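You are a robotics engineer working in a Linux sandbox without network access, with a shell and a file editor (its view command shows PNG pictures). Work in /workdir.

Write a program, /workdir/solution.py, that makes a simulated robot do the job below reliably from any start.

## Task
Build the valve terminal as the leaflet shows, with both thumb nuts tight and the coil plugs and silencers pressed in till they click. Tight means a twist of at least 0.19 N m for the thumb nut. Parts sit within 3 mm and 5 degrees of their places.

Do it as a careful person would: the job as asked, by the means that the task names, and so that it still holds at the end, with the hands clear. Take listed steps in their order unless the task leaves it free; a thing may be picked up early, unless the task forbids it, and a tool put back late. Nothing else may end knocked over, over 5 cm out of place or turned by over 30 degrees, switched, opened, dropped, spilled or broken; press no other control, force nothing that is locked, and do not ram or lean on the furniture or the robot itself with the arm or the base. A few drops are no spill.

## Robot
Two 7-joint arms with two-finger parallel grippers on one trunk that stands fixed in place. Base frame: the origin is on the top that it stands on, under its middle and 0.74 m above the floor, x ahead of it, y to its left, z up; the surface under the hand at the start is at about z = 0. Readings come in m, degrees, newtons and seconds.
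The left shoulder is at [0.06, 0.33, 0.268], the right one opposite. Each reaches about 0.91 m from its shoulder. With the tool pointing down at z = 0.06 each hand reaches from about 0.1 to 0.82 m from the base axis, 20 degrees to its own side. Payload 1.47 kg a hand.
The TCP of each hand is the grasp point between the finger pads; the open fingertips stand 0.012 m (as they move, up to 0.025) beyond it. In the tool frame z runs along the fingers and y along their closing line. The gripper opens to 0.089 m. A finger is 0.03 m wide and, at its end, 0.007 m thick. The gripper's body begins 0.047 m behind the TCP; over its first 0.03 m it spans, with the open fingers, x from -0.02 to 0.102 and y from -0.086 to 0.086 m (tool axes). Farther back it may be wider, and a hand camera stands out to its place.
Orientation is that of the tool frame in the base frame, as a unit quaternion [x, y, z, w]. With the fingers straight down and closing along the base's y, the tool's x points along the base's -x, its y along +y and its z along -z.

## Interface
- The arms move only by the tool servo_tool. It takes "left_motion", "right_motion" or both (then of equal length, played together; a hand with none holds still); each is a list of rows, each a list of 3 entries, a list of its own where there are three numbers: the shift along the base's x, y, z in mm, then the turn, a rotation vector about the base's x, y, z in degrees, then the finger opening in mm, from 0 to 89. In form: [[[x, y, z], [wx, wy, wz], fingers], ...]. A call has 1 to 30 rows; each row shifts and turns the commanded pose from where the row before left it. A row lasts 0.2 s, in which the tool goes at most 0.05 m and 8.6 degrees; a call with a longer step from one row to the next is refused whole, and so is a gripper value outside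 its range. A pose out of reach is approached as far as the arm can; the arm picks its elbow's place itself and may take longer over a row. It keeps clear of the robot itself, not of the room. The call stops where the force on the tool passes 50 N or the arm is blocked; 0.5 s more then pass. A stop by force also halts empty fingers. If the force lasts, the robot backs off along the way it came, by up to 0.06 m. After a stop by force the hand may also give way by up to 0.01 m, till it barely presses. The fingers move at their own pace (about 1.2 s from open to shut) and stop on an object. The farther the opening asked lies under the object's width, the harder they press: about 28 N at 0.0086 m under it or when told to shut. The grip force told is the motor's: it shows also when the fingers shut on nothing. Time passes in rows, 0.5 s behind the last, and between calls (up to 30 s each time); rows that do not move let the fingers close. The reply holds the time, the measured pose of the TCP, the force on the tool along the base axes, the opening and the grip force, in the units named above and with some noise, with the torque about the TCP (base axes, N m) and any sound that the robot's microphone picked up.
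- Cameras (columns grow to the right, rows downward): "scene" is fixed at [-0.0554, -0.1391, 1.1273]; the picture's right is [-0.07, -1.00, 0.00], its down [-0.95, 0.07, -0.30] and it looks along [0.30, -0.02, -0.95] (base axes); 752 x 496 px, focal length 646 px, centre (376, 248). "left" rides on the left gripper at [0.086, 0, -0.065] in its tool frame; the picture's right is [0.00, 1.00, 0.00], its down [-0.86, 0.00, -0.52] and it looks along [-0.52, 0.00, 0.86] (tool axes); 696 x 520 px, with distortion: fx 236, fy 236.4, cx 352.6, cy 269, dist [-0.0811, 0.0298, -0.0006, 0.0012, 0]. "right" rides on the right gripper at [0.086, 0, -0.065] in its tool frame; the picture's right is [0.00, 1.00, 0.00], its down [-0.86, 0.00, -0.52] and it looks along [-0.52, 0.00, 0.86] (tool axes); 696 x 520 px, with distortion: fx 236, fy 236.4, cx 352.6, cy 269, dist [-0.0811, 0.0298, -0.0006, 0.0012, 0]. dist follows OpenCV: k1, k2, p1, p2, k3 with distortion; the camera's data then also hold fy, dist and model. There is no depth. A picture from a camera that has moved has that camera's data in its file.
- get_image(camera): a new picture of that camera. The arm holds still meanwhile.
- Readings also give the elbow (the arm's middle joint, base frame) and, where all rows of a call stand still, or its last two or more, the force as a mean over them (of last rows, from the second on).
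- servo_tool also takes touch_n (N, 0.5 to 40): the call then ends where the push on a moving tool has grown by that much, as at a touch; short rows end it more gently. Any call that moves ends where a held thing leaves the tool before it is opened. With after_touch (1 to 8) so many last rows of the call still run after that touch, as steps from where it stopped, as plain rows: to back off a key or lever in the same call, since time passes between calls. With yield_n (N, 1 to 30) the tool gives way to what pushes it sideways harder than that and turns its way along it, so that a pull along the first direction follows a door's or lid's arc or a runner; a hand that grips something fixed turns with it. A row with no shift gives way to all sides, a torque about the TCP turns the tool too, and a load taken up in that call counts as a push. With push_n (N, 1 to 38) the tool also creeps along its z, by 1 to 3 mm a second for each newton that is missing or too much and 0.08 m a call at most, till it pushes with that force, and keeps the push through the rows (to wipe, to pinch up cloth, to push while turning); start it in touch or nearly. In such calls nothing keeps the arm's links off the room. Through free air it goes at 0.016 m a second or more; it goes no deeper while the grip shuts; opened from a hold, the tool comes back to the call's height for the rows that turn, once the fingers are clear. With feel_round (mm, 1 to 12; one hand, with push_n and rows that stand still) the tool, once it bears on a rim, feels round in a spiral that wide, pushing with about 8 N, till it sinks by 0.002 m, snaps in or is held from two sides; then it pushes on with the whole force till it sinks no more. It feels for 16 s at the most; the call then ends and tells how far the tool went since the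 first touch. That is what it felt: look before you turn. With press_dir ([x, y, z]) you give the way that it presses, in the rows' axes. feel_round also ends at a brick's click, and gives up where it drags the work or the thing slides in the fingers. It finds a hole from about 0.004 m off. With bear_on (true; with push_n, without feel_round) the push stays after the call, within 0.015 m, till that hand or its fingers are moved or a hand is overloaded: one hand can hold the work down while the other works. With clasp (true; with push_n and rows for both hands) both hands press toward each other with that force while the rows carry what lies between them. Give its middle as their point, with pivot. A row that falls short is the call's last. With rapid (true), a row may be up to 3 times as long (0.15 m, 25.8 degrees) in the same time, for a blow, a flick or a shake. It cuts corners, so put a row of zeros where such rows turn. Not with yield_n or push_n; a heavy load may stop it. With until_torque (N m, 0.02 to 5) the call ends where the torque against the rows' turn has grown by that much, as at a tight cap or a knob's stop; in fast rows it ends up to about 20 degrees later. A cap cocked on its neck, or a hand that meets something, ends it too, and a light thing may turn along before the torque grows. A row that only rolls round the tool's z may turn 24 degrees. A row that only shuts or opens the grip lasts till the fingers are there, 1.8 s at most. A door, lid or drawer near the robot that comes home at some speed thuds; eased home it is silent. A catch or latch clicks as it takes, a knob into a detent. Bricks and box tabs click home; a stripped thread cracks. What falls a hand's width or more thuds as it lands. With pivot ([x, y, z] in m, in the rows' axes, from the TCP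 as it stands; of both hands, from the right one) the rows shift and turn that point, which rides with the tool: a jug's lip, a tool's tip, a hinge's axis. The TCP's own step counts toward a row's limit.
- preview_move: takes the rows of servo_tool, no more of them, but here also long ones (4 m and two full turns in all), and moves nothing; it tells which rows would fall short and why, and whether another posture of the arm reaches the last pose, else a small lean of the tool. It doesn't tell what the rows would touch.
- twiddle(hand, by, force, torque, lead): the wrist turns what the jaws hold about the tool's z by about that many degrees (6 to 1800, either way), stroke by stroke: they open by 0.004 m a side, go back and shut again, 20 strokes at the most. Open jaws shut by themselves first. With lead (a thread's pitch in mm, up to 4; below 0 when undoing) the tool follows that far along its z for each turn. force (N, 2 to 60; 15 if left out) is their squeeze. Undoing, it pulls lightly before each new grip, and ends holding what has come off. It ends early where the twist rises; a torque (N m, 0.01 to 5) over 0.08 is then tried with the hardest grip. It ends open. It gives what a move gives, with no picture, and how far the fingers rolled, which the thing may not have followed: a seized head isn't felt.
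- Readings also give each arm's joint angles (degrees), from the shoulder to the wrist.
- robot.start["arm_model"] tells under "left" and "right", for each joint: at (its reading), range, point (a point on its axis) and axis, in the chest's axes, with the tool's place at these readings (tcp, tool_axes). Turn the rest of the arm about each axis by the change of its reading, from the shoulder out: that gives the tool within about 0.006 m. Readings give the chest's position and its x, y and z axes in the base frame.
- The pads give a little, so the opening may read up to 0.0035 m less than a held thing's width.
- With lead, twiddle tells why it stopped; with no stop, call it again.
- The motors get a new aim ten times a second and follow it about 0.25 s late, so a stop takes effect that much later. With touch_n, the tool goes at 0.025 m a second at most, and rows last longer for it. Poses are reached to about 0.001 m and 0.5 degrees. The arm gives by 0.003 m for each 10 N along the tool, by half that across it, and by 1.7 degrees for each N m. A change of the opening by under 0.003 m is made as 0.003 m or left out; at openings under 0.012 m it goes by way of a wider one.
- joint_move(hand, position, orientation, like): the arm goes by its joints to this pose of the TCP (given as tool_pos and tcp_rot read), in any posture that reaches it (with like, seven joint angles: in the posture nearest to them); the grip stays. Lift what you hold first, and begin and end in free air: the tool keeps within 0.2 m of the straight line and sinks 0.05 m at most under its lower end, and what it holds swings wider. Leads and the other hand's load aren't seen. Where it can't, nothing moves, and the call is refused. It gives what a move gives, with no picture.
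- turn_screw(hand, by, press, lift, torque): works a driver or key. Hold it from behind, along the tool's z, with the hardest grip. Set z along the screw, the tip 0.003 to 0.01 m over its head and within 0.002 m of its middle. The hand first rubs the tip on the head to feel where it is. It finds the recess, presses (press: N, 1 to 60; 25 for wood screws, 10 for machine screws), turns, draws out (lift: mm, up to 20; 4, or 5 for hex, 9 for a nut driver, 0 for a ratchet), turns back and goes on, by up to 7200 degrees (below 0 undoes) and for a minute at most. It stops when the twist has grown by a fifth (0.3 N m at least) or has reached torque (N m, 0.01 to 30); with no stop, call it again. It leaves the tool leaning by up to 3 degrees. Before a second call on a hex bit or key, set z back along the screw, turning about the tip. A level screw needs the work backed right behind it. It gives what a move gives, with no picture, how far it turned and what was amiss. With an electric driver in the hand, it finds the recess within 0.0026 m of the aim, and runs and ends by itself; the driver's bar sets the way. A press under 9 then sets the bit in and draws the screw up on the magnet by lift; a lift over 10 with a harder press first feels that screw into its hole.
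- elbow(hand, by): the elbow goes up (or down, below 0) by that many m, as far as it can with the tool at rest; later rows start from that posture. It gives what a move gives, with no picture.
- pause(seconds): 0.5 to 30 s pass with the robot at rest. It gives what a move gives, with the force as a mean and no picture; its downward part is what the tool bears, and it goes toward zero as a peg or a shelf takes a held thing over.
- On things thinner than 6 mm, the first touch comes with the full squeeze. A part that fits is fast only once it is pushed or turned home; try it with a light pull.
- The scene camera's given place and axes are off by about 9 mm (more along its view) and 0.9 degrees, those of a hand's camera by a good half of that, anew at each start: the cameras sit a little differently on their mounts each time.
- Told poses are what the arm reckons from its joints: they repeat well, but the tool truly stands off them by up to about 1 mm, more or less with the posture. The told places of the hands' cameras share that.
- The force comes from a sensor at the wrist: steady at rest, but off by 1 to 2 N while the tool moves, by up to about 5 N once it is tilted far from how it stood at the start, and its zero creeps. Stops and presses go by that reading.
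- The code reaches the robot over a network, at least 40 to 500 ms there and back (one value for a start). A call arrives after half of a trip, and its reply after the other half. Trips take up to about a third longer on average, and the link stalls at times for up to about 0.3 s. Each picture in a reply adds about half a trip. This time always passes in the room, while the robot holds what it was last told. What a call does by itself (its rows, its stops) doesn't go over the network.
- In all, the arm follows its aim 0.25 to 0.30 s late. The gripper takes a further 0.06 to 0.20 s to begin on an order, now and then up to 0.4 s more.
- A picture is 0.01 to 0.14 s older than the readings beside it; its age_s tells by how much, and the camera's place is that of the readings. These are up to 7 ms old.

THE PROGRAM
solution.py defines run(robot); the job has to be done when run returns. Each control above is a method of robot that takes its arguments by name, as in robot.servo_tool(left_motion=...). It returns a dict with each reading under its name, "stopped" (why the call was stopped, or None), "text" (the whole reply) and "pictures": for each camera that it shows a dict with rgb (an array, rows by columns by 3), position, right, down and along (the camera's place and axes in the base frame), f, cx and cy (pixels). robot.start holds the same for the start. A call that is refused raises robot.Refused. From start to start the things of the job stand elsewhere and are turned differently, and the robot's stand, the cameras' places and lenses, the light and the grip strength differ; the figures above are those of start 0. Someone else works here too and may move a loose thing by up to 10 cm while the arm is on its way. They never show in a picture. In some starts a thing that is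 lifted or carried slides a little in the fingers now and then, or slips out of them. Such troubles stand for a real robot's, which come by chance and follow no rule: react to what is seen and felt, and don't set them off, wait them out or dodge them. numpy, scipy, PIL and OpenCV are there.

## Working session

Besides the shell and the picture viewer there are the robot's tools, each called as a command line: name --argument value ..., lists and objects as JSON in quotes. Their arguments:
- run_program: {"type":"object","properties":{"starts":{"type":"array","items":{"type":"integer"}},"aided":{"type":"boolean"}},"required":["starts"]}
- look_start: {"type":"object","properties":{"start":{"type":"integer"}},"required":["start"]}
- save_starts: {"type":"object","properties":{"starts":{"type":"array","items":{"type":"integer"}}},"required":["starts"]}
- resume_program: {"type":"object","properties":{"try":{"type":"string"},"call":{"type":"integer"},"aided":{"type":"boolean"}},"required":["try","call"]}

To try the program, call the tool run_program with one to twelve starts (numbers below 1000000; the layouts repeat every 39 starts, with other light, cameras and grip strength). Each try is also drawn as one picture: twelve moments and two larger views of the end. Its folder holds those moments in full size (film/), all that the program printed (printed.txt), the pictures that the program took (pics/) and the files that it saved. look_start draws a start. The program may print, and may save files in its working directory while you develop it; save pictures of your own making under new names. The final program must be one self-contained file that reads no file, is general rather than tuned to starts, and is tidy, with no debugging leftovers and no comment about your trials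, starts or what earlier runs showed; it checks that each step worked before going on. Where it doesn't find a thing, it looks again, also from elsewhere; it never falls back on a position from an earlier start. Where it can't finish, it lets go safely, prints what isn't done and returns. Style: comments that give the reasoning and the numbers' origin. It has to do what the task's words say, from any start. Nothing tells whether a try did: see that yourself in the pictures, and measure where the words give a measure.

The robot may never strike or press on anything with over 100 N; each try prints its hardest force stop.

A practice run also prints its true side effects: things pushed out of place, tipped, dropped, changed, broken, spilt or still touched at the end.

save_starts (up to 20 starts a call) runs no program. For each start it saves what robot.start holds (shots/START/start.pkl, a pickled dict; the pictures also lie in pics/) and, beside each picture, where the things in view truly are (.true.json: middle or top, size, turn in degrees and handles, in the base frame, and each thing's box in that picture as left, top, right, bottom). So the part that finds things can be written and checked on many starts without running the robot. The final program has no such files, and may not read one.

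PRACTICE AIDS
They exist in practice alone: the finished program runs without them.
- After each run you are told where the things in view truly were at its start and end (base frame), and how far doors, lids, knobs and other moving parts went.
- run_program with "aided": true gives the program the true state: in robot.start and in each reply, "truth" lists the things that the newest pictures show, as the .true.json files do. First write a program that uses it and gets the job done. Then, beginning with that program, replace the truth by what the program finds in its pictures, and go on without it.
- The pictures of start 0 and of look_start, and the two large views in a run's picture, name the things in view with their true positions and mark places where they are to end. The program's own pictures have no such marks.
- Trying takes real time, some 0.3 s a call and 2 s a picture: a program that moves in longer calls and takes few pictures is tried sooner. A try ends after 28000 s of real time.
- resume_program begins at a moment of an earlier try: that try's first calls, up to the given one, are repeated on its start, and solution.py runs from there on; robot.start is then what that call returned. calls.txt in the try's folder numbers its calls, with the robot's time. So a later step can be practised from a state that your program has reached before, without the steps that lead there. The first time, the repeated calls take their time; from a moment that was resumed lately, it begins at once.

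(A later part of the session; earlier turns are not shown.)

```bash
cd /workdir && cat src/30_robot.py src/40_vision.py src/45_evidence.py
```

```text
# ---------------------------------------------------------------- the robot's body

DOWN = np.diag([-1.0, 1.0, -1.0, 1.0])  # fingers down, the camera on the robot's side
WIDEST = 89.0
FINGER_HALF = 15.0


def tip_reach(opening):
    """How far the fingertips stand beyond the TCP: they swing on 55 mm links, 12 mm out when open, 25 at most."""
    return np.sqrt(55.0 ** 2 - (opening / 2 - 9.0) ** 2) - 29.8


def finger_solids(opening):
    """Both fingers with their knuckles in the tool frame, each with the sphere size that models it."""
    tip, inner = tip_reach(opening), opening / 2
    pieces = [(FINGER_HALF, 0, 7, -16, 0, 3.5), (FINGER_HALF + 1, 0, 13, -42, -16, 6.5),
              (18, 0, 20, -60, -40, 10), (12, 15, 50, -76, -52, 12)]
    return [(box((-wide, wide), (side * (inner + near), side * (inner + far)), (tip + back, tip + front)), radius)
            for side in (-1, 1) for wide, near, far, back, front, radius in pieces]


# The gripper's body and wrist, its camera with the stalk, and the box on its other side.
HAND_BODY = np.vstack([
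    spheres_in(box((-24, 24), (-58, 58), (-100, -47)), 22), spheres_in(box((-35, 35), (-52, 52), (-160, -90)), 35),
    spheres_in(rod(0, 0, 44, (-280, -130)), 44), spheres_in(box((68, 106), (-19, 19), (-88, -47)), 15),
    [[45, 0, -115, 14], [65, 0, -100, 14]], spheres_in(box((-62, -28), (-24, 24), (-124, -74)), 14)])


HAND_HULL = np.array([[0, 0, -10, 62], [0, 0, -95, 75], [86, 0, -68, 34]], float)  # all of it, roughly


@functools.lru_cache
def hand_spheres(opening):
    corners = [(x, side * (opening / 2 + y), tip_reach(opening), 0)
               for x in (-FINGER_HALF, FINGER_HALF) for side in (-1, 1) for y in (0, 7)]
    return np.vstack([spheres_in(solid, radius) for solid, radius in finger_solids(opening)] + [corners, HAND_BODY])


# The trunk: its round foot, the bracket on it, and the room that its mast takes up.
TRUNK = [rod(0, 0, 50, (0, 70)), box((-105, 62), (-32, 32), (55, 100)), box((-330, -20), (-45, 45), (90, 900))]


class Chain:
    """One arm's kinematics, from the model that the robot tells."""

    def __init__(self, model, chest):
        self.rest = np.array(model["at"])
        self.low, self.high = np.array(model["range"]).T
        self.points = apply(chest, 1000 * np.array(model["point"]))
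        self.axes = unit(np.array(model["axis"]) @ chest[:3, :3].T)
        self.tool = chest @ frame(*model["tool_axes"], 1000 * np.array(model["tcp"]))
        self.cross = np.cross(np.eye(3), self.axes[:, None])
        self.shoulder = self.points[0]
        x, y, z = self.shoulder
        self.column = [rod(x, y, 66, (0, 16)), rod(x, y, 54, (0, z)), rod(x, y, 72, (z - 55, z + 55)),
                       box((x - 115, x), (y - 25, y + 25), (0, 50))]

    def links(self, joints):
        """How each of the seven links has moved from its told rest, for a stack of postures."""
        angle = np.radians(joints - self.rest)[..., None, None]
        each = np.zeros(joints.shape + (4, 4))
        each[..., :3, :3] = np.eye(3) + np.sin(angle) * self.cross + (1 - np.cos(angle)) * (self.cross @ self.cross)
        each[..., :3, 3] = self.points - (each[..., :3, :3] @ self.points[..., None])[..., 0]
        each[..., 3, 3] = 1
        for k in range(1, 7):
            each[:, k] = each[:, k - 1] @ each[:, k]
        return each

    def joint_places(self, links):
        return (links[..., :3, :3] @ self.points[..., None])[..., 0] + links[..., :3, 3]

    def tool_poses(self, joints):
        return self.links(joints)[:, 6] @ self.tool

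    def solve(self, targets, joints, steps, easing=0):
        """Damped least squares from a stack of postures; also tells which of them got there.

        In the first few steps, as many as easing says, the elbow swings to take joints away from their ends.
        """
        lever = 250.0  # mm that count as much as a radian
        for step in range(steps + 1):
            links = self.links(joints)
            tool = links[:, 6] @ self.tool
            error = difference(tool, np.broadcast_to(targets, tool.shape))
            arrived = (length(error[:, :3]) < 0.3) & (length(error[:, 3:]) < 0.1)
            if step == steps or (arrived.all() and step >= easing):
                return joints, arrived
            error[:, 3:] = np.radians(error[:, 3:]) * lever
            axes = (links[..., :3, :3] @ self.axes[..., None])[..., 0]
            slope = np.concatenate([np.cross(axes, tool[:, None, :3, 3] - self.joint_places(links)), axes * lever], -1)
            normal = np.swapaxes(slope, 1, 2) @ slope + 60.0 * np.eye(6)
            wish = 0.7 * np.radians(np.clip(joints, self.low + 30, self.high - 30) - joints)[..., None] * (step < easing)
            change = np.degrees(wish + slope @ np.linalg.solve(normal, error[..., None] - np.swapaxes(slope, 1, 2) @ wish))[..., 0]
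            joints = joints + change * np.minimum(1, 35 / np.maximum(np.abs(change).max(1), 1e-9))[:, None]

    def postures(self, target):
        """Postures all round the elbow's circle that reach a pose."""
        way = target[:3, 3] - self.shoulder
        bearing = np.degrees(np.arctan2(way[1], way[0]))
        sense = np.sign(self.axes[0, 2])  # the two arms count their roll joints in opposite senses
        seeds = np.array([[sense * (bearing + swing), -20 - 0.5 * abs(swing), -sense * swing, 135, roll, bend, 0.0]
                          for swing in (-85, -65, -45, -25, -10, 0, 10, 25, 45, 65, 85)
                          for roll, bend in ((-sense * swing, 70), (90, 60), (-90, 60), (180 + sense * swing, -30))])
        tools = self.tool_poses(seeds)
        flange = (self.links(seeds)[:, 6, :3, :3] @ self.axes[6] * tools[:, :3, 2]).sum(1)
        seeds[:, 6] = flange * np.degrees(np.arctan2(tools[:, :3, 1] @ target[:3, 0], tools[:, :3, 0] @ target[:3, 0]))
        joints, arrived = self.solve(target, seeds, 22)
        joints = joints[arrived]
        twin = joints.copy()  # the shoulder reaches the same place bent the other way
        twin[:, [0, 2]] += 180
        twin[:, 1] *= -1
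        middle = (self.low + self.high) / 2
        joints = (np.vstack([joints, twin]) - middle + 180) % 360 - 180 + middle
        cramped = joints[np.abs(self.slack(joints)) < 25]
        if len(cramped):
            eased, arrived = self.solve(target, cramped, 12, easing=8)
            joints = np.vstack([joints, eased[arrived]])
        return joints[self.slack(joints) > 0]

    def slack(self, joints):
        """How far the joint nearest to the end of its range is from it."""
        return np.minimum(joints - self.low, self.high - joints).min(-1)

    def elbow_lean(self, joints):
        """By how many degrees the arm's plane leans from the upright."""
        places = self.joint_places(self.links(joints))
        normal = unit(np.cross(places[:, 3] - self.shoulder, places[:, 5] - self.shoulder))
        return np.degrees(np.arcsin(normal[:, 2]))

    def arm_spheres(self, joints):
        """Spheres round the links, from the upper arm (first five) by the forearm to the wrist (last three)."""
        places = self.joint_places(self.links(joints))
        layout = [(1, 2, 0.45, 62), (1, 2, 0.7, 62), (2, 3, 0.0, 65), (2, 3, 1.0, 85), (3, 4, 0.25, 75),
                  (3, 4, 0.5, 65), (3, 4, 0.75, 65), (3, 4, 1.0, 72)]
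        return np.stack([np.column_stack([places[:, a] + part * (places[:, b] - places[:, a]), np.full(len(places), r)])
                         for a, b, part, r in layout], 1)


# ---------------------------------------------------------------- pictures

class Camera:
    """A hand camera: its lens, and where it sits on the hand, as told and as measured."""

    def __init__(self, picture, tool):
        self.focal = np.array([picture["f"], picture.get("fy", picture["f"])])
        self.centre = np.array([picture["cx"], picture["cy"]]) - 0.5  # told from the first pixel's corner
        self.distortion = np.array(picture.get("dist", np.zeros(5)), float)
        self.told_mount = inverse(tool) @ self.told_pose(picture)
        self.mount = self.told_mount.copy()
        self.size = columns, rows = np.array(np.shape(picture["rgb"])[1::-1])
        self.coarse_rays = self.rays(np.stack(np.meshgrid(np.arange(0.5, columns, 2), np.arange(0.5, rows, 2)), -1))
        self.table_colour = None

    @staticmethod
    def told_pose(picture):
        return frame(picture["right"], picture["down"], picture["along"], 1000 * np.array(picture["position"]))

    def pixels(self, points):
        """Where points in the camera's frame show; those far outside the lens's field go far outside the picture."""
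        k1, k2, p1, p2, k3 = self.distortion.tolist()
        depth = np.maximum(points[..., 2], 1e-3)
        x, y = np.clip(points[..., 0] / depth, -3, 3), np.clip(points[..., 1] / depth, -3, 3)
        r2 = x * x + y * y
        radial = 1 + r2 * (k1 + r2 * (k2 + r2 * k3))
        bent = [x * radial + 2 * p1 * x * y + p2 * (r2 + 2 * x * x), y * radial + p1 * (r2 + 2 * y * y) + 2 * p2 * x * y]
        return np.stack(bent, -1) * self.focal + self.centre

    def shows(self, pixels, border=3):
        return ((pixels >= border) & (pixels < self.size - 1 - border)).all(-1)

    def rays(self, pixels):
        flat = ((np.asarray(pixels, float) - self.centre) / self.focal).reshape(-1, 1, 2)
        straight = cv2.undistortPointsIter(flat, np.eye(3), self.distortion, None, None, (cv2.TERM_CRITERIA_COUNT, 20, 0))
        return unit(np.column_stack([straight[:, 0], np.ones(len(flat))]))


class View:
    """One picture, with the pose and the opening of the hand that took it."""

    def __init__(self, camera, picture, opening):
        self.camera, self.opening = camera, opening
        self.tool = camera.told_pose(picture) @ inverse(camera.told_mount)
        self.rgb = cv2.GaussianBlur(np.asarray(picture["rgb"], np.float32), (0, 0), 0.6)
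        self.shows, self.size = camera.shows, camera.size

    @property
    def pose(self):
        return self.tool @ self.camera.mount

    @property
    def eye(self):
        return self.pose[:3, 3]

    def pixels(self, points):
        return self.camera.pixels(apply(inverse(self.pose), points))

    def scale(self, point):
        """Pixels per mm at a point."""
        return self.camera.focal[0] / length(point - self.eye)

    def sample(self, image, pixels):
        """The image's values at pixels (rows x columns x 2)."""
        return cv2.remap(image, pixels.astype(np.float32), None, cv2.INTER_LINEAR, borderMode=cv2.BORDER_REPLICATE)


# Where the picture's edges lie from a shape's outline: for each outline point its miss in pixels,
# how the outline moves when the point does (pixels per mm, base axes), and a weight of 0 to 1.
Match = namedtuple("Match", "points slopes misses weights solids")


def match_edges(view, shape, pose, cover, reach):
    """Looks across the outline, up to reach pixels either way, for the step in colour that belongs to it."""
    points, outward, solids, along = shape.outline(apply(inverse(pose), view.eye))
    points, outward, along = apply(pose, points), outward @ pose[:3, :3].T, unit(along) @ pose[:3, :3].T
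    pixels = view.pixels(points)
    keep = view.shows(pixels)
    keep[keep] = ~cover.hide(view.eye, points[keep] - 2 * unit(points[keep] - view.eye), 0.6)
    points, outward, along, solids, pixels = points[keep], outward[keep], along[keep], solids[keep], pixels[keep]
    if not len(points):
        return Match(points, points, np.zeros(0), np.zeros(0), solids)
    motion = np.stack([(view.pixels(points + 0.05 * axis) - pixels) / 0.05 for axis in (X, Y, Z)], -1)
    tangent = unit((motion @ along[..., None])[..., 0])
    normal = tangent[:, ::-1] * (1, -1)
    normal *= np.sign((normal * (motion @ outward[..., None])[..., 0]).sum(1))[:, None]

    offsets = np.arange(-np.ceil(reach) - 1, np.ceil(reach) + 1.25, 0.5)
    across = pixels[:, None] + offsets[:, None] * normal[:, None]
    profile = sum(view.sample(view.rgb, across + side * tangent[:, None]) for side in (-0.8, 0, 0.8)) / 3
    step = length(profile[:, 2:] - profile[:, :-2])
    before, strength, after = step[:, :-2], step[:, 1:-1], step[:, 2:]
    # Grain makes steps of 2 to 3 grey levels a pixel; beyond 10 an edge is as sure as it gets.
    merit = (strength >= before) * (strength > after) * strength / (strength + 10)
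    merit = merit * np.exp(-0.5 * (offsets[2:-2] / (0.7 * reach)) ** 2)
    rows, best = np.arange(len(points)), merit.argmax(1)
    a, b, c = before[rows, best], strength[rows, best], after[rows, best]
    misses = offsets[2:-2][best] + 0.25 * np.clip((a - c) / np.minimum(a - 2 * b + c, -1e-6), -1, 1)
    weights = (merit[rows, best] > 0) * np.clip((b - 3) / 9, 0, 1)
    return Match(points, (normal[:, None] @ motion)[:, 0], misses, weights, solids)


def normal_equations(match, pivot, reach):
    """Robust least-squares terms for a shift (mm) and a turn (degrees) of the matched points about a pivot."""
    slopes = np.hstack([match.slopes, np.radians(np.cross(match.points - pivot, match.slopes))])
    # Neighbouring points share their errors, so each counts as if it were good to a pixel only.
    weights = match.weights / (1 + (match.misses / (0.3 * reach)) ** 2) ** 2
    return slopes.T @ (slopes * weights[:, None]), slopes.T @ (weights * match.misses)


def stiffness(spread, axes=np.eye(4)):
    """The information that says: off by about spread (three shifts, three turns) along and about these axes."""
    both = np.kron(np.eye(2), axes[:3, :3])
    return both @ np.diag(1 / np.square(spread, dtype=float)) @ both.T


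def fit_pose(shape, pose, sights, prior, reaches=(4, 3, 2, 2, 1.5, 1.5), expected=None):
    """Moves a pose till the outline lies on the edges in all sights, each a view with what covers the thing there.

    The prior holds the thing's middle near the expected pose, or near the first guess.
    """
    to_middle = shift(*shape.middle)
    middle, anchor = pose @ to_middle, (pose if expected is None else expected) @ to_middle
    for reach in reaches:
        hessian, pull = prior.copy(), prior @ difference(middle, anchor)
        for view, cover in sights:
            match = match_edges(view, shape, middle @ inverse(to_middle), cover, reach)
            more_hessian, more_pull = normal_equations(match, middle[:3, 3], reach)
            hessian, pull = hessian + more_hessian, pull + more_pull
        middle = moved(middle, np.linalg.solve(hessian, pull))
    return middle @ inverse(to_middle)




def support(view, shape, pose, cover):
    """The share of a shape's visible outline that lies on edges in the picture."""
    match = match_edges(view, shape, pose, cover, 2)
    slack = 0.6 + 0.25 * view.scale(apply(pose, shape.middle))  # grain, and what the shape is off by
    return (match.weights * (np.abs(match.misses) < slack)).sum() / max(len(match.misses), 10)


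def best_fit(view, shape, guesses, cover, prior):
    """Of the fits from several first guesses, the one with the most support, and that support."""
    poses = [fit_pose(shape, guess, [(view, cover)], prior, (5, 4, 3, 2, 1.5, 1.5)) for guess in guesses]
    return max(((pose, support(view, shape, pose, cover)) for pose in poses), key=lambda fit: fit[1])
# ---------------------------------------------------------------- telling things by their colours

SHADES = np.array(list(PALETTE.values()), np.float32)
TABLE_TOP, LIGHT, BRASS, GLINT = (list(PALETTE).index(name) for name in ("table", "light", "brass", "glint"))
STRAY = 1.5  # the density of colours that belong to no material, such as a blurred edge's; the materials' peak at 10 to 900
FARTHEST = 560.0  # from there a plug is seven pixels wide

# How a picture bears out a pose: the fit of its colours from -1 to 1, the share of it that shows,
# and how sharply it is seen (pixels per mm, marked down if partly hidden).
Appraisal = namedtuple("Appraisal", "fit share sharpness")


def density(tones, colours):
    """How common these tones (two chroma axes and log brightness) are on these materials."""
    hue, hue_scatter, dim, dim_saturation, bright, bright_saturation, scatter = np.moveaxis(SHADES[colours], -1, 0)
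    cosine, sine = np.cos(np.radians(hue)), np.sin(np.radians(hue))
    u, v, light = np.moveaxis(tones, -1, 0)
    within = np.clip(light, dim, bright)
    saturation = dim_saturation + (within - dim) * ((bright_saturation - dim_saturation) / (bright - dim))
    off = (((v * cosine - u * sine) / hue_scatter) ** 2 + ((u * cosine + v * sine - saturation) / scatter) ** 2
           + ((light - within) / 0.12) ** 2)
    return (1 + off / 6) ** -5 / (2 * np.pi * hue_scatter * scatter * (bright - dim))


class Evidence:
    """A picture read against the known scene, which is drawn at half size: how far off each pixel is, and how well explained."""

    def __init__(self, view, posed):
        self.view, self.posed, self.masks = view, [], {}
        self.rays = view.camera.coarse_rays @ view.pose[:3, :3].T
        self.shape = tuple(view.size[::-1] // 2)
        self.depth, self.colours = np.full(self.shape, np.inf), np.full(self.shape, -1)
        self.paint(posed)
        small = cv2.resize(view.rgb, self.shape[::-1], interpolation=cv2.INTER_AREA)
        table = small[(self.colours == TABLE_TOP) & (self.depth < 600)]
        if len(table) > 4000 or view.camera.table_colour is None:
            view.camera.table_colour = np.median(table if len(table) else small.reshape(-1, 3), axis=0)
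        # Against a true grey, the table's beige has 7 % more red and 13 % less blue than green.
        rgb = (view.rgb + 6) * (np.float32([1.07, 1, 0.87]) / (view.camera.table_colour + 6))
        light = rgb.mean(2, keepdims=True)
        self.tones = np.dstack([rgb / light @ np.float32([[0.816, 0], [-0.408, 0.707], [-0.408, -0.707]]), np.log(light)])
        self.coarse_tones = cv2.resize(self.tones, self.shape[::-1], interpolation=cv2.INTER_AREA)

    def paint(self, posed):
        """Draws more solids into the known scene."""
        self.posed += posed
        depth, struck = Obstacles(posed).cast(self.view.eye, self.rays)
        colours = np.array([list(PALETTE).index(solid.colour) if solid.colour else -1 for _, solid in posed] + [-1])
        nearer = depth.reshape(self.shape) < self.depth
        self.depth[nearer], self.colours[nearer] = depth.reshape(self.shape)[nearer], colours[struck].reshape(self.shape)[nearer]

    @staticmethod
    def gain(tones, colours, known):
        """From -1 to 1, how much better a material explains a tone than the known one; 0 where none is known."""
        new, old = density(tones, colours), density(tones, known)
        new = new + 0.5 * density(tones, GLINT) * (colours == BRASS)  # brass mirrors the lamp
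        return (new - old - 0.3 * STRAY) / (new + old + STRAY) * (known >= 0)

    def weigh(self, shape, poses):
        """For a stack of a shape's poses, in pixels: what each explains, what of it can be judged, and all of it."""
        relative = (inverse(self.view.pose) @ poses).astype(np.float32)
        facing = shape.facing(-(relative[:, None, :3, 3] @ relative[:, :3, :3])[:, 0])
        which, sample = np.nonzero(facing)
        points = apply(relative, shape.face_points)[which, sample].astype(np.float32)
        pixels, ranges = self.view.camera.pixels(points), length(points)
        column, row = np.clip(pixels + 0.5, 0, self.view.size - 1).astype(int).T
        known = self.colours[row // 2, column // 2]
        judged = self.view.shows(pixels) & (ranges < self.depth[row // 2, column // 2] + 4) & (known >= 0)
        areas = facing[which, sample] * self.view.camera.focal[0] ** 2 / ranges ** 3
        gains = self.gain(self.tones[row, column], shape.face_colours[sample], known)
        return [np.bincount(which, areas * share, len(poses)) for share in (judged * gains, judged, 1)]

    def appraise(self, shape, pose):
        explained, judged, whole = (area[0] for area in self.weigh(shape, pose[None]))
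        share = judged / max(whole, 1)
        return Appraisal(explained / max(judged, 1), share, self.view.scale(apply(pose, shape.middle)) * share ** 2)

    def patches(self, colours):
        """The patches on the table that one of these materials explains far better, each as its area and its pixels."""
        table = (self.colours == TABLE_TOP) & (self.depth < FARTHEST)
        # Round each known outline lies a fringe of blur, and of what the drawing misses.
        table = cv2.erode(table.astype(np.uint8), np.ones((3, 3))) > 0
        if colours not in self.masks:
            self.masks[colours] = np.zeros(self.shape, np.uint8)
            gains = [self.gain(self.coarse_tones[table], list(PALETTE).index(colour), TABLE_TOP) for colour in colours]
            self.masks[colours][table] = np.max(gains, 0) > 0.5
        labels = cv2.connectedComponents(cv2.morphologyEx(self.masks[colours] * table, cv2.MORPH_OPEN, np.ones((2, 2))))[1].ravel()
        camera = self.view.camera
        sides = 2 * self.depth.ravel().clip(0, FARTHEST) * camera.coarse_rays[:, 2] ** 1.5 / camera.focal[0]
        return [(area, np.flatnonzero(labels == k)) for k, area in enumerate(np.bincount(labels, sides ** 2)) if k and area > 50]


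def planar(values):
    """A stack of poses from rows of x, y and a turn about z."""
    poses = np.tile(np.eye(4), (len(values), 1, 1))
    cosine, sine = np.cos(np.radians(values[:, 2])), np.sin(np.radians(values[:, 2]))
    poses[:, :2, 3], poses[:, 0, 0], poses[:, 0, 1], poses[:, 1, 0], poses[:, 1, 1] = values[:, :2], cosine, -sine, sine, cosine
    return poses


def climb(merit, values, half, steps=(3, 2.2, 1.7, 1.2, 0.9, 0.7), flips=False):
    """Breeds rows of x, y and turn towards the highest merit, for a shape of these half sizes; gives the best row and its merit."""
    chance = np.random.default_rng(0)
    merits, spread = merit(values), np.r_[np.sqrt(half[:2] / half[:2].min()), 60 / length(half)]
    for step in steps:
        best = np.argsort(-merits)[:12]
        parents, (first, second, third) = values[best], chance.integers(len(best), size=(3, 70))
        # The difference of two good rows points along the ridge that they lie on; a flip tries the shape's other ways round.
        between = parents[second] - parents[third]
        between[:, 2] = (between[:, 2] + 45) % 90 - 45
        children = parents[first // 2] + between * chance.random((70, 1))
        children += (planar(children)[:, :3, :3] @ chance.normal(0, step * spread, (70, 3))[..., None])[..., 0]
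        if flips:
            children[:9] = np.repeat(parents[:3], 3, 0) + np.tile([90, 180, 270], 3)[:, None] * Z
        values, merits = np.vstack([parents, children]), np.append(merits[best], merit(children))
    return values[merits.argmax()], merits.max()
```

```bash
cd /workdir && cat src/50_motion.py src/55_grasps.py
```

```text
# ---------------------------------------------------------------- moving an arm

FLOOR = 70.0  # hands travel above the tallest loose part (59), since parts may have been moved unseen
HOP = np.array([40, 30, 40, 35, 50, 45, 100])  # the longest joint move, joint by joint: a short one needs no detour
STRAIGHT_WRIST = 16.0  # bent less than this, a tool pose hardly tells one posture from another
PARKING = np.array([-80.0, -25, 0, 112, 0, 93, 0])  # folded and swung out to its own side, the hand 400 high
MARGIN = 10.0  # kept from all that is known while travelling
SWEEP = np.array([1, 1, 0.8, 0.8, 0.5, 0.5, 0.25])  # how much room each joint sweeps, against the first
Posture = namedtuple("Posture", "joints cost")


class Space:
    """The room that one arm has while the other stands still."""

    def __init__(self, arm, other, others_joints, solids):
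        self.chain = arm.chain
        body = [(np.eye(4), solid) for solid in TRUNK + other.chain.column + other.solids(others_joints)]
        column = [(np.eye(4), solid) for solid in arm.chain.column]
        self.room, self.column, self.body = Obstacles(solids + body), Obstacles(column), Obstacles(body + column)

    def for_hand(self, tools, spheres, floor=0.0):
        """The clearance of spheres that ride on the tool, for a stack of its poses."""
        placed = carry(tools, spheres)
        height = (placed[..., 2] - placed[..., 3]).min(-1) - floor
        return np.minimum(np.minimum(self.room.clearance(placed), self.column.clearance(placed)), height)

    def for_links(self, joints):
        """The clearance of the arm itself, also from its own hand, for a stack of postures."""
        links, hand = self.chain.arm_spheres(joints), carry(self.chain.tool_poses(joints), HAND_HULL)
        own = length(links[:, :5, None, :3] - hand[:, None, :, :3]) - links[:, :5, None, 3] - hand[:, None, :, 3]
        return np.min([self.room.clearance(links), self.column.clearance(links[:, 5:]) + 35, own.min((1, 2)),
                       (links[..., 2] - links[..., 3]).min(-1) - FLOOR / 2], 0)

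    def for_travel(self, joints, spheres):
        return np.minimum(self.for_hand(self.chain.tool_poses(joints), spheres, FLOOR - MARGIN), self.for_links(joints))

    def way_up(self, tool, hand, load):
        """The nearest pose in free air that a straight move from this one gets to: plumb if it can, else slanting."""
        slants = [Z + 0.8 * turn(angle * Z)[:3, 0] for angle in range(0, 360, 45)]
        for way in [Z] + sorted(slants, key=lambda slant: slant @ tool[:3, 2]):
            tools = np.array([shift(*(rise * way)) @ tool for rise in range(0, 130, 5)])
            both = np.vstack([hand, load])
            passable = np.minimum.accumulate(self.for_hand(tools, hand if way is Z else both)) > 0.4
            free = passable & (self.for_hand(tools, both, FLOOR - MARGIN) > MARGIN + 2)
            if free.any():
                return tools[free.argmax()]
        return None

    def route(self, start, goal, spheres, barred):
        """Postures to pass by straight joint moves: a tree of such moves grows from either end till the two meet."""
        ends = np.array([start, goal])
        tight = self.for_travel(ends, spheres) - 1.5

        def advance(here, there):
            """The posture to which a straight move gets: there itself, or one well short of what is in the way."""
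            line = np.linspace(here, there, int(np.abs(there - here).max() / 2.5) + 2)
            margins = (tight + 0.1 * length(line[:, None] - ends)).min(1).clip(None, MARGIN)  # an end may be nearer to something
            free = (self.for_travel(line, spheres) > margins) & (length(line[:, None] - barred) > 12).all(1)
            return there if free.all() else line[max(free.argmin() - 4, 0)]

        def grow(tree, target):
            """Adds a node, which is the way to it from the root, as near to the target as a move from the nearest one gets."""
            way = min(tree, key=lambda way: length((way[-1] - target) * SWEEP))
            tree.append(way + [advance(way[-1], target)])
            return tree[-1][-1]

        outward, homeward = [[start]], [[goal]]
        for target, (first, second) in zip(itertools.chain([goal], self._detours(ends, spheres)),
                                           itertools.cycle([(outward, homeward), (homeward, outward)])):
            reached = grow(first, target)
            if grow(second, reached) is reached:
                break
        else:
            raise Setback("no free way for the arm")
        path = outward[-1] + homeward[-1][-2::-1]
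        for _ in range(2):  # corners are cut from the start on, then from the goal back
            stops = [stop for a, b in zip(path, path[1:]) for stop in (a, (a + b) / 2)] + path[-1:]
            path = stops[:1]
            while len(stops) > 1:
                ahead = next((k for k in range(len(stops) - 1, 1, -1) if advance(stops[0], stops[k]) is stops[k]), 1)
                stops = stops[ahead:]
                path.insert(0, stops[0])
        return path[1:]

    def _detours(self, ends, spheres):
        """Free postures to head for: first the nearest lifted and upright ones, then ones scattered round these."""
        lifted = [self.chain.solve(raised(self.chain.tool_poses(ends), height), ends, 12)[0] for height in (50, 110, 200)]
        upright = [[swing, shoulder, 0, elbow, 0, 180 - shoulder - elbow, roll] for swing in range(-175, 176, 25)
                   for shoulder, elbow in ((-45, 140), (-35, 130), (-35, 105), (-15, 112), (-10, 85), (10, 95))
                   for roll in np.linspace(*ends[:, 6], 3)]
        plain, chance = np.vstack(lifted + [upright]), np.random.default_rng(0)
        plain = plain[np.argsort(length((plain[:, None] - ends) * SWEEP).sum(1))]
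        scattered = np.where(chance.random((900, 1)) < 0.5, chance.choice(ends, 900), chance.choice(plain, 900))
        for postures in plain[:60], scattered + chance.normal(0, 30, scattered.shape):
            postures = postures[(self.chain.slack(postures) > 3) & (postures[:, 5] > STRAIGHT_WRIST)]
            yield from postures[self.for_travel(postures, spheres) > MARGIN + 8]


class Arm:
    """One arm with its gripper and camera: what it last reported, and its plain moves."""

    def __init__(self, rig, side):
        self.rig, self.side, self.readings = rig, side, {}
        start = rig.robot.start
        self.chain = Chain(start["arm_model"][side], frame(*start["chest axes"], 1000 * np.array(start["chest position"])))
        self.note(start)
        self.camera = Camera(start["pictures"][side], self.tool)
        self.aim, self.asked = self.tool, WIDEST  # rows go on from what was commanded, not from what was reached
        self.load = np.zeros((0, 4))
        self.parking = PARKING

    def note(self, reply):
        """Takes in a reply's readings; a picture's reply has none."""
        self.readings.update(reply)
        joints, position, quaternion, self.force, self.torque, width = (
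            np.array(self.readings[f"{self.side}_{name}"], float)
            for name in ("joint angles", "tool_pos", "tcp_rot", "ft_force", "wrist_torque", "grip_width"))
        self.joints, self.opening, self.tool = joints, 1000 * float(width), shift(*(1000 * position))
        self.tool[:3, :3] = Rotation.from_quat(quaternion).as_matrix()

    @property
    def parked(self):
        return np.abs(self.joints - self.parking).max() < 15

    def solids(self, joints):
        """Rods round the arm and its hand in a posture, with the 40 mm that the robot keeps between its arms."""
        hand = carry(self.chain.tool_poses(joints[None])[0], HAND_HULL)
        spheres = np.vstack([self.chain.arm_spheres(joints[None])[0], hand]) + (0, 0, 0, 40)
        x, y, z = self.chain.shoulder
        return [rod(x, y, 133, (z - 75, z + 75))] + [rod(x, y, r, (z - 0.8 * r, z + 0.8 * r)) for x, y, z, r in spheres]

    def choose_parking(self, space):
        """Swings the folded arm, in thought, from where it is towards its parking for as long as the room allows."""
        postures = np.linspace(np.r_[self.joints[0], PARKING[1:]], PARKING, 20)
        room = np.minimum.accumulate(space.for_travel(postures, hand_spheres(WIDEST)).clip(None, 25))
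        self.parking = postures[room >= room[0]][-1]

    def cover(self, grown):
        """The hand's solids that its own camera sees, in the tool frame."""
        solids = [solid for solid, _ in finger_solids(self.opening)] + [box((-26, 26), (-90, 90), (-100, -40))]
        return [solid._replace(half=solid.half + grown) for solid in solids]

    def view_of(self, reply):
        return View(self.camera, reply["pictures"][self.side], self.opening)

    def look(self):
        return self.view_of(self.rig.call("get_image", camera=self.side))

    def servo(self, goal=None, pace=25.0, rest=0, **options):
        """Moves the tool in a straight line by rows of pace mm, then rests for some rows; tells why it stopped early."""
        goal = self.aim if goal is None else goal
        step = difference(self.aim, goal)
        count = int(np.ceil(max(length(step[:3]) / pace, length(step[3:]) / 6, not rest)))
        rows = [[(step[:3] / count).tolist(), (step[3:] / count).tolist(), self.asked] for _ in range(count)]
        rows += [[[0, 0, 0], [0, 0, 0], self.asked]] * rest
        for first in range(0, len(rows), 30):
            stopped = self.rig.call("servo_tool", **{self.side + "_motion": rows[first:first + 30]}, **options)["stopped"]
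            if stopped:
                break
        miss = difference(self.tool, goal)
        fell_short = length(miss[:3]) > 12 or length(miss[3:]) > 4
        if stopped and "touch_n" in options:  # the commanded pose stays on the rows' line
            self.aim = moved(goal, -step * np.clip(miss[:3] @ step[:3] / max(step[:3] @ step[:3], 1e-9), 0, 1))
        else:
            self.aim = self.tool if stopped or fell_short or "push_n" in options else goal
        return stopped or ("out of reach" if fell_short and "push_n" not in options else None)

    def press(self, force, **options):
        """Pushes straight down, then eases off till the commanded pose is the true one again."""
        for push, extra in ((force, options), (2, {})):
            self.servo(rest=8, push_n=push, press_dir=[0, 0, -1], **extra)

    def go(self, goal, **options):
        """A straight move on which nothing is to be met."""
        if stopped := self.servo(goal, **options):
            raise Setback(f"the hand did not get through ({stopped.split(';')[0]})")

    def grip(self, opening):
        self.asked = float(np.clip(opening, 0, WIDEST))
        self.servo()

    def travel(self, joints, space):
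        """Goes to a posture by joint moves; a move that the robot refuses is planned round."""
        spheres = np.vstack([hand_spheres(self.opening), self.load])
        barred = np.zeros((0, 7))
        for _ in range(4):
            try:
                start = self.joints
                for via in space.route(start, joints, spheres, barred):
                    for hop in np.linspace(start, via, int(np.ceil((np.abs(via - start) / HOP).max())) + 1)[1:]:
                        if not self._jump(hop):
                            raise Setback("the arm was stopped on its way")
                    start = via
                return
            except self.rig.robot.Refused:
                barred = np.vstack([barred, (hop + self.joints) / 2])
        raise Setback("the robot refuses the way")

    def _jump(self, joints):
        goal = self.chain.tool_poses(joints[None])[0]
        reply = self.rig.call("joint_move", hand=self.side, position=(goal[:3, 3] / 1000).tolist(), like=joints.tolist(),
                              orientation=Rotation.from_matrix(goal[:3, :3]).as_quat().tolist())
        self.aim = self.tool if reply["stopped"] else goal
        return not reply["stopped"]

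    def reach(self, targets, space):
        """The easiest posture from which the tool passes through the targets, or None."""
        joints = self.chain.postures(targets[0])
        first, cost = joints, np.zeros(len(joints))
        for target in targets:
            if len(joints):
                joints, arrived = self.chain.solve(target, joints, 8)
                room, spare = space.for_links(joints), self.chain.slack(joints)
                # The servo moves the elbow a little on its own, so postures with room to spare are better.
                cramp = np.maximum(0, 30 - spare) + np.maximum(0, 35 - room) + np.maximum(0, 30 - joints[:, 5])
                cost = cost + cramp / len(targets)
                good = arrived & (spare > 8) & (room > MARGIN) & (joints[:, 5] > STRAIGHT_WRIST)
                first, joints, cost = first[good], joints[good], cost[good]
        if not len(joints):
            return None
        # The servo favours an upright elbow; a wrist that is rolled far takes a wide swing to get to.
        cost = cost + 0.25 * np.abs(self.chain.elbow_lean(first)) + 0.01 * length(first - self.joints)
        cost = cost + 0.1 * np.maximum(0, np.abs(first[:, [2, 4]]) - 60).sum(1)
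        return Posture(first[cost.argmin()], cost.min())


class Rig:
    """The robot with both arms."""

    def __init__(self, robot):
        self.robot = robot
        self.arms = [Arm(self, "left"), Arm(self, "right")]
        self.heard = ""

    def call(self, control, **arguments):
        reply = getattr(self.robot, control)(**arguments)
        for arm in self.arms:
            arm.note(reply)
        self.heard += str(reply.get("heard") or "")
        return reply

    def other(self, arm):
        return self.arms[arm is self.arms[0]]
# ---------------------------------------------------------------- how the parts can be held and how they lie

Grasp = namedtuple("Grasp", "tool width cost")  # the tool's pose in the part's frame
TIP_GAP = 1.8  # left between a fingertip and what the part rests on


def pinch(tip, way, closing, width, costs=(0, 0)):
    """The two grasps whose fingertips point this way and end at tip: the camera may be on either side."""
    way = unit(np.asarray(way, float))
    return [Grasp(frame(np.cross(y, way), y, way, tip - way * tip_reach(width)), width, cost)
            for y, cost in zip((closing, -closing), costs)]


def slanted(corner, slant, width, cost):
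    """A grasp for a part that lies on its -y side and is to stand up, the fingers slant degrees from upright at first.

    The fingertips' lowest corner then is at this (y, z) of the part. The camera has to be on the upper side.
    """
    sine, cosine = np.sin(np.radians(slant)), np.cos(np.radians(slant))
    tip = np.r_[0, corner] + FINGER_HALF * np.array([0, sine, -cosine])
    return [grasp for grasp in pinch(tip, (0, -cosine, -sine), X, width, (cost, cost)) if grasp.tool[1, 0] > 0]


def all_round(solid, closing_axes):
    """Grasps of a solid from twelve sides; the slanting ones can turn it from one face on to the next."""
    grasps = []
    for k, angle in itertools.product(closing_axes, np.radians(np.arange(0, 360, 30))):
        i, j = np.eye(3)[[(k + 1) % 3, (k + 2) % 3]]
        way, across = np.cos(angle) * i + np.sin(angle) * j, np.cos(angle) * j - np.sin(angle) * i
        # The fingertips' corners stay short of the faces that they point at.
        deepest = np.minimum(solid.half - TIP_GAP - FINGER_HALF * np.abs(across), 8)
        tip = solid.centre + np.sign(way) * (np.abs(way) > 0.1) * deepest
        grasps += pinch(tip, way, np.eye(3)[k], 2 * solid.half[k], [10 + 8 * abs(np.sin(2 * angle)) + solid.half[k] / 4] * 2)
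    return grasps


def touches(lean):
    """Tool poses that set the shut fingertips on the origin: upright with their middle or an end, or leaning with an edge."""
    ways = [(0 * X, x, 0) for x in (0, -10, 10)] if not lean else [
        (lean * X, 0, 7), (-lean * X, 0, -7), (lean * Y, -FINGER_HALF, 0), (-lean * Y, FINGER_HALF, 0)]
    return [turn(yaw * Z) @ DOWN @ turn(tilt) @ shift(-x, -y, -tip_reach(0)) for yaw in range(0, 360, 30) for tilt, x, y in ways]


class Kind:
    """A sort of part: its shape, how many there are, the turns that leave it alike, the ways it can lie, and its grasps."""

    def __init__(self, shape, count, turns, rests, fitting, turning):
        self.shape, self.name, self.count = shape, shape.name, count
        self.fitting, self.grasps = fitting, fitting + turning
        self.twins = np.array([shift(*shape.middle) @ turn(vector) @ shift(*-shape.middle) for vector in turns])
        self.spheres = np.vstack([spheres_in(solid, 7) for solid in shape.solids if solid.half.min() > 1])
        # Each rest has the part's body over the origin; the first is how it is laid out.
        body = max(shape.solids, key=lambda solid: solid.half.prod())
        tipped = [turn(vector) @ shift(*-body.centre) for vector in rests]
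        self.rests = [raised(pose, -apply(pose, shape.edge_points)[:, 2].min()) for pose in tipped]

    def twin_near(self, pose, other):
        """Of the poses that look like this one, the one turned most like the other."""
        poses = pose @ self.twins
        return poses[(poses[:, :3, :3] * other[:3, :3]).sum((1, 2)).argmax()]

    def holds(self):
        """For each rest and each grasp, whether the hand keeps off the table."""
        placed = [carry(np.array(self.rests)[:, None] @ self.twins @ grasp.tool, hand_spheres(grasp.width)) for grasp in self.grasps]
        return np.column_stack([(spheres[..., 2] - spheres[..., 3]).min(-1).max(-1) > 0.4 for spheres in placed])

    def turns_needed(self):
        """For each rest, how often a part has to be put down on another side before it can be fitted."""
        needed = np.where(self.holds[:, :len(self.fitting)].any(1), 0, 9)
        for _ in self.rests:
            needed = np.minimum(needed, np.where(self.holds @ self.holds.T, needed + 1, 9).min(1))
        return needed


def valve_kind(shape):
    # Between fitted neighbours the gap is 14 wide: the fingers' thin ends go between the bodies, ahead of the coils.
    fitting = pinch((0, -11, 16), -Z, X, 22, (12, 0))
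    return Kind(shape, 2, [0 * Z], [0 * Z, 90 * Y, -90 * Y, -90 * X, 90 * X, 143 * X], fitting, all_round(shape.solids[0], (0, 1)))


QUARTERS = [90 * k * Z for k in range(4)]
ROUND = [15 * k * Z for k in range(24)]
WHITE, BLUE = valve_kind(WHITE_VALVE), valve_kind(BLUE_VALVE)
BLANK = Kind(BLOCK, 1, [0 * Z, 180 * Z], [0 * Z, 90 * Y], pinch((0, -11, 16), -Z, X, 22, (12, 0)), all_round(BLOCK.solids[0], (0, 1)))
# Behind the fitted bar only station 4 has no coil, so that is where a finger has room.
CLAMP = Kind(BAR, 1, [0 * Z, 180 * Z], [0 * Z], pinch((STATIONS[3], 0, TIP_GAP), -Z, Y, 14, (6, 0)),
             [grasp for x in (-60, -20, 0, 20, 60) for grasp in pinch((x, 0, TIP_GAP), -Z, Y, 14, [10 + abs(x) / 4] * 2)])
THUMB = Kind(NUT, 2, ROUND, [0 * Z, 90 * X, 180 * X], pinch((0, 0, 3), -Z, Y, 24.6)[:1], all_round(NUT.solids[0], (0,)))
# Where a lying plug or silencer has no room at its sides, it can be taken by its ends.
COIL_PLUG = Kind(PLUG, 4, QUARTERS, [90 * X, 0 * Z, 180 * X],
                 slanted((TIP_GAP - 9, 17), 55, 18, 0) + slanted((TIP_GAP - 9, 21), 45, 18, 3) + pinch((0, 0, 6), -Z, X, 18)[:1],
                 all_round(PLUG.solids[0], (0,)) + pinch((0, TIP_GAP - 9, 13.5), -Y, Z, 27, (25, 25)))
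MUFFLER = Kind(SILENCER, 2, ROUND, [93 * X, 180 * X],
               slanted((TIP_GAP - 7.7, 33), 55, 15.4, 0) + slanted((TIP_GAP - 7.7, 37), 45, 15.4, 3),
               all_round(rod(0, 0, 7.7, (20.4, 49.5)), (0,)) + pinch((0, -5, 24.8), -Y, Z, 49.5, (25, 25)))
STAND = Kind(HOLDER, 1, [0 * Z, 180 * Z], [0 * Z], [], [])
KINDS = [WHITE, BLUE, BLANK, CLAMP, THUMB, COIL_PLUG, MUFFLER, STAND]
```

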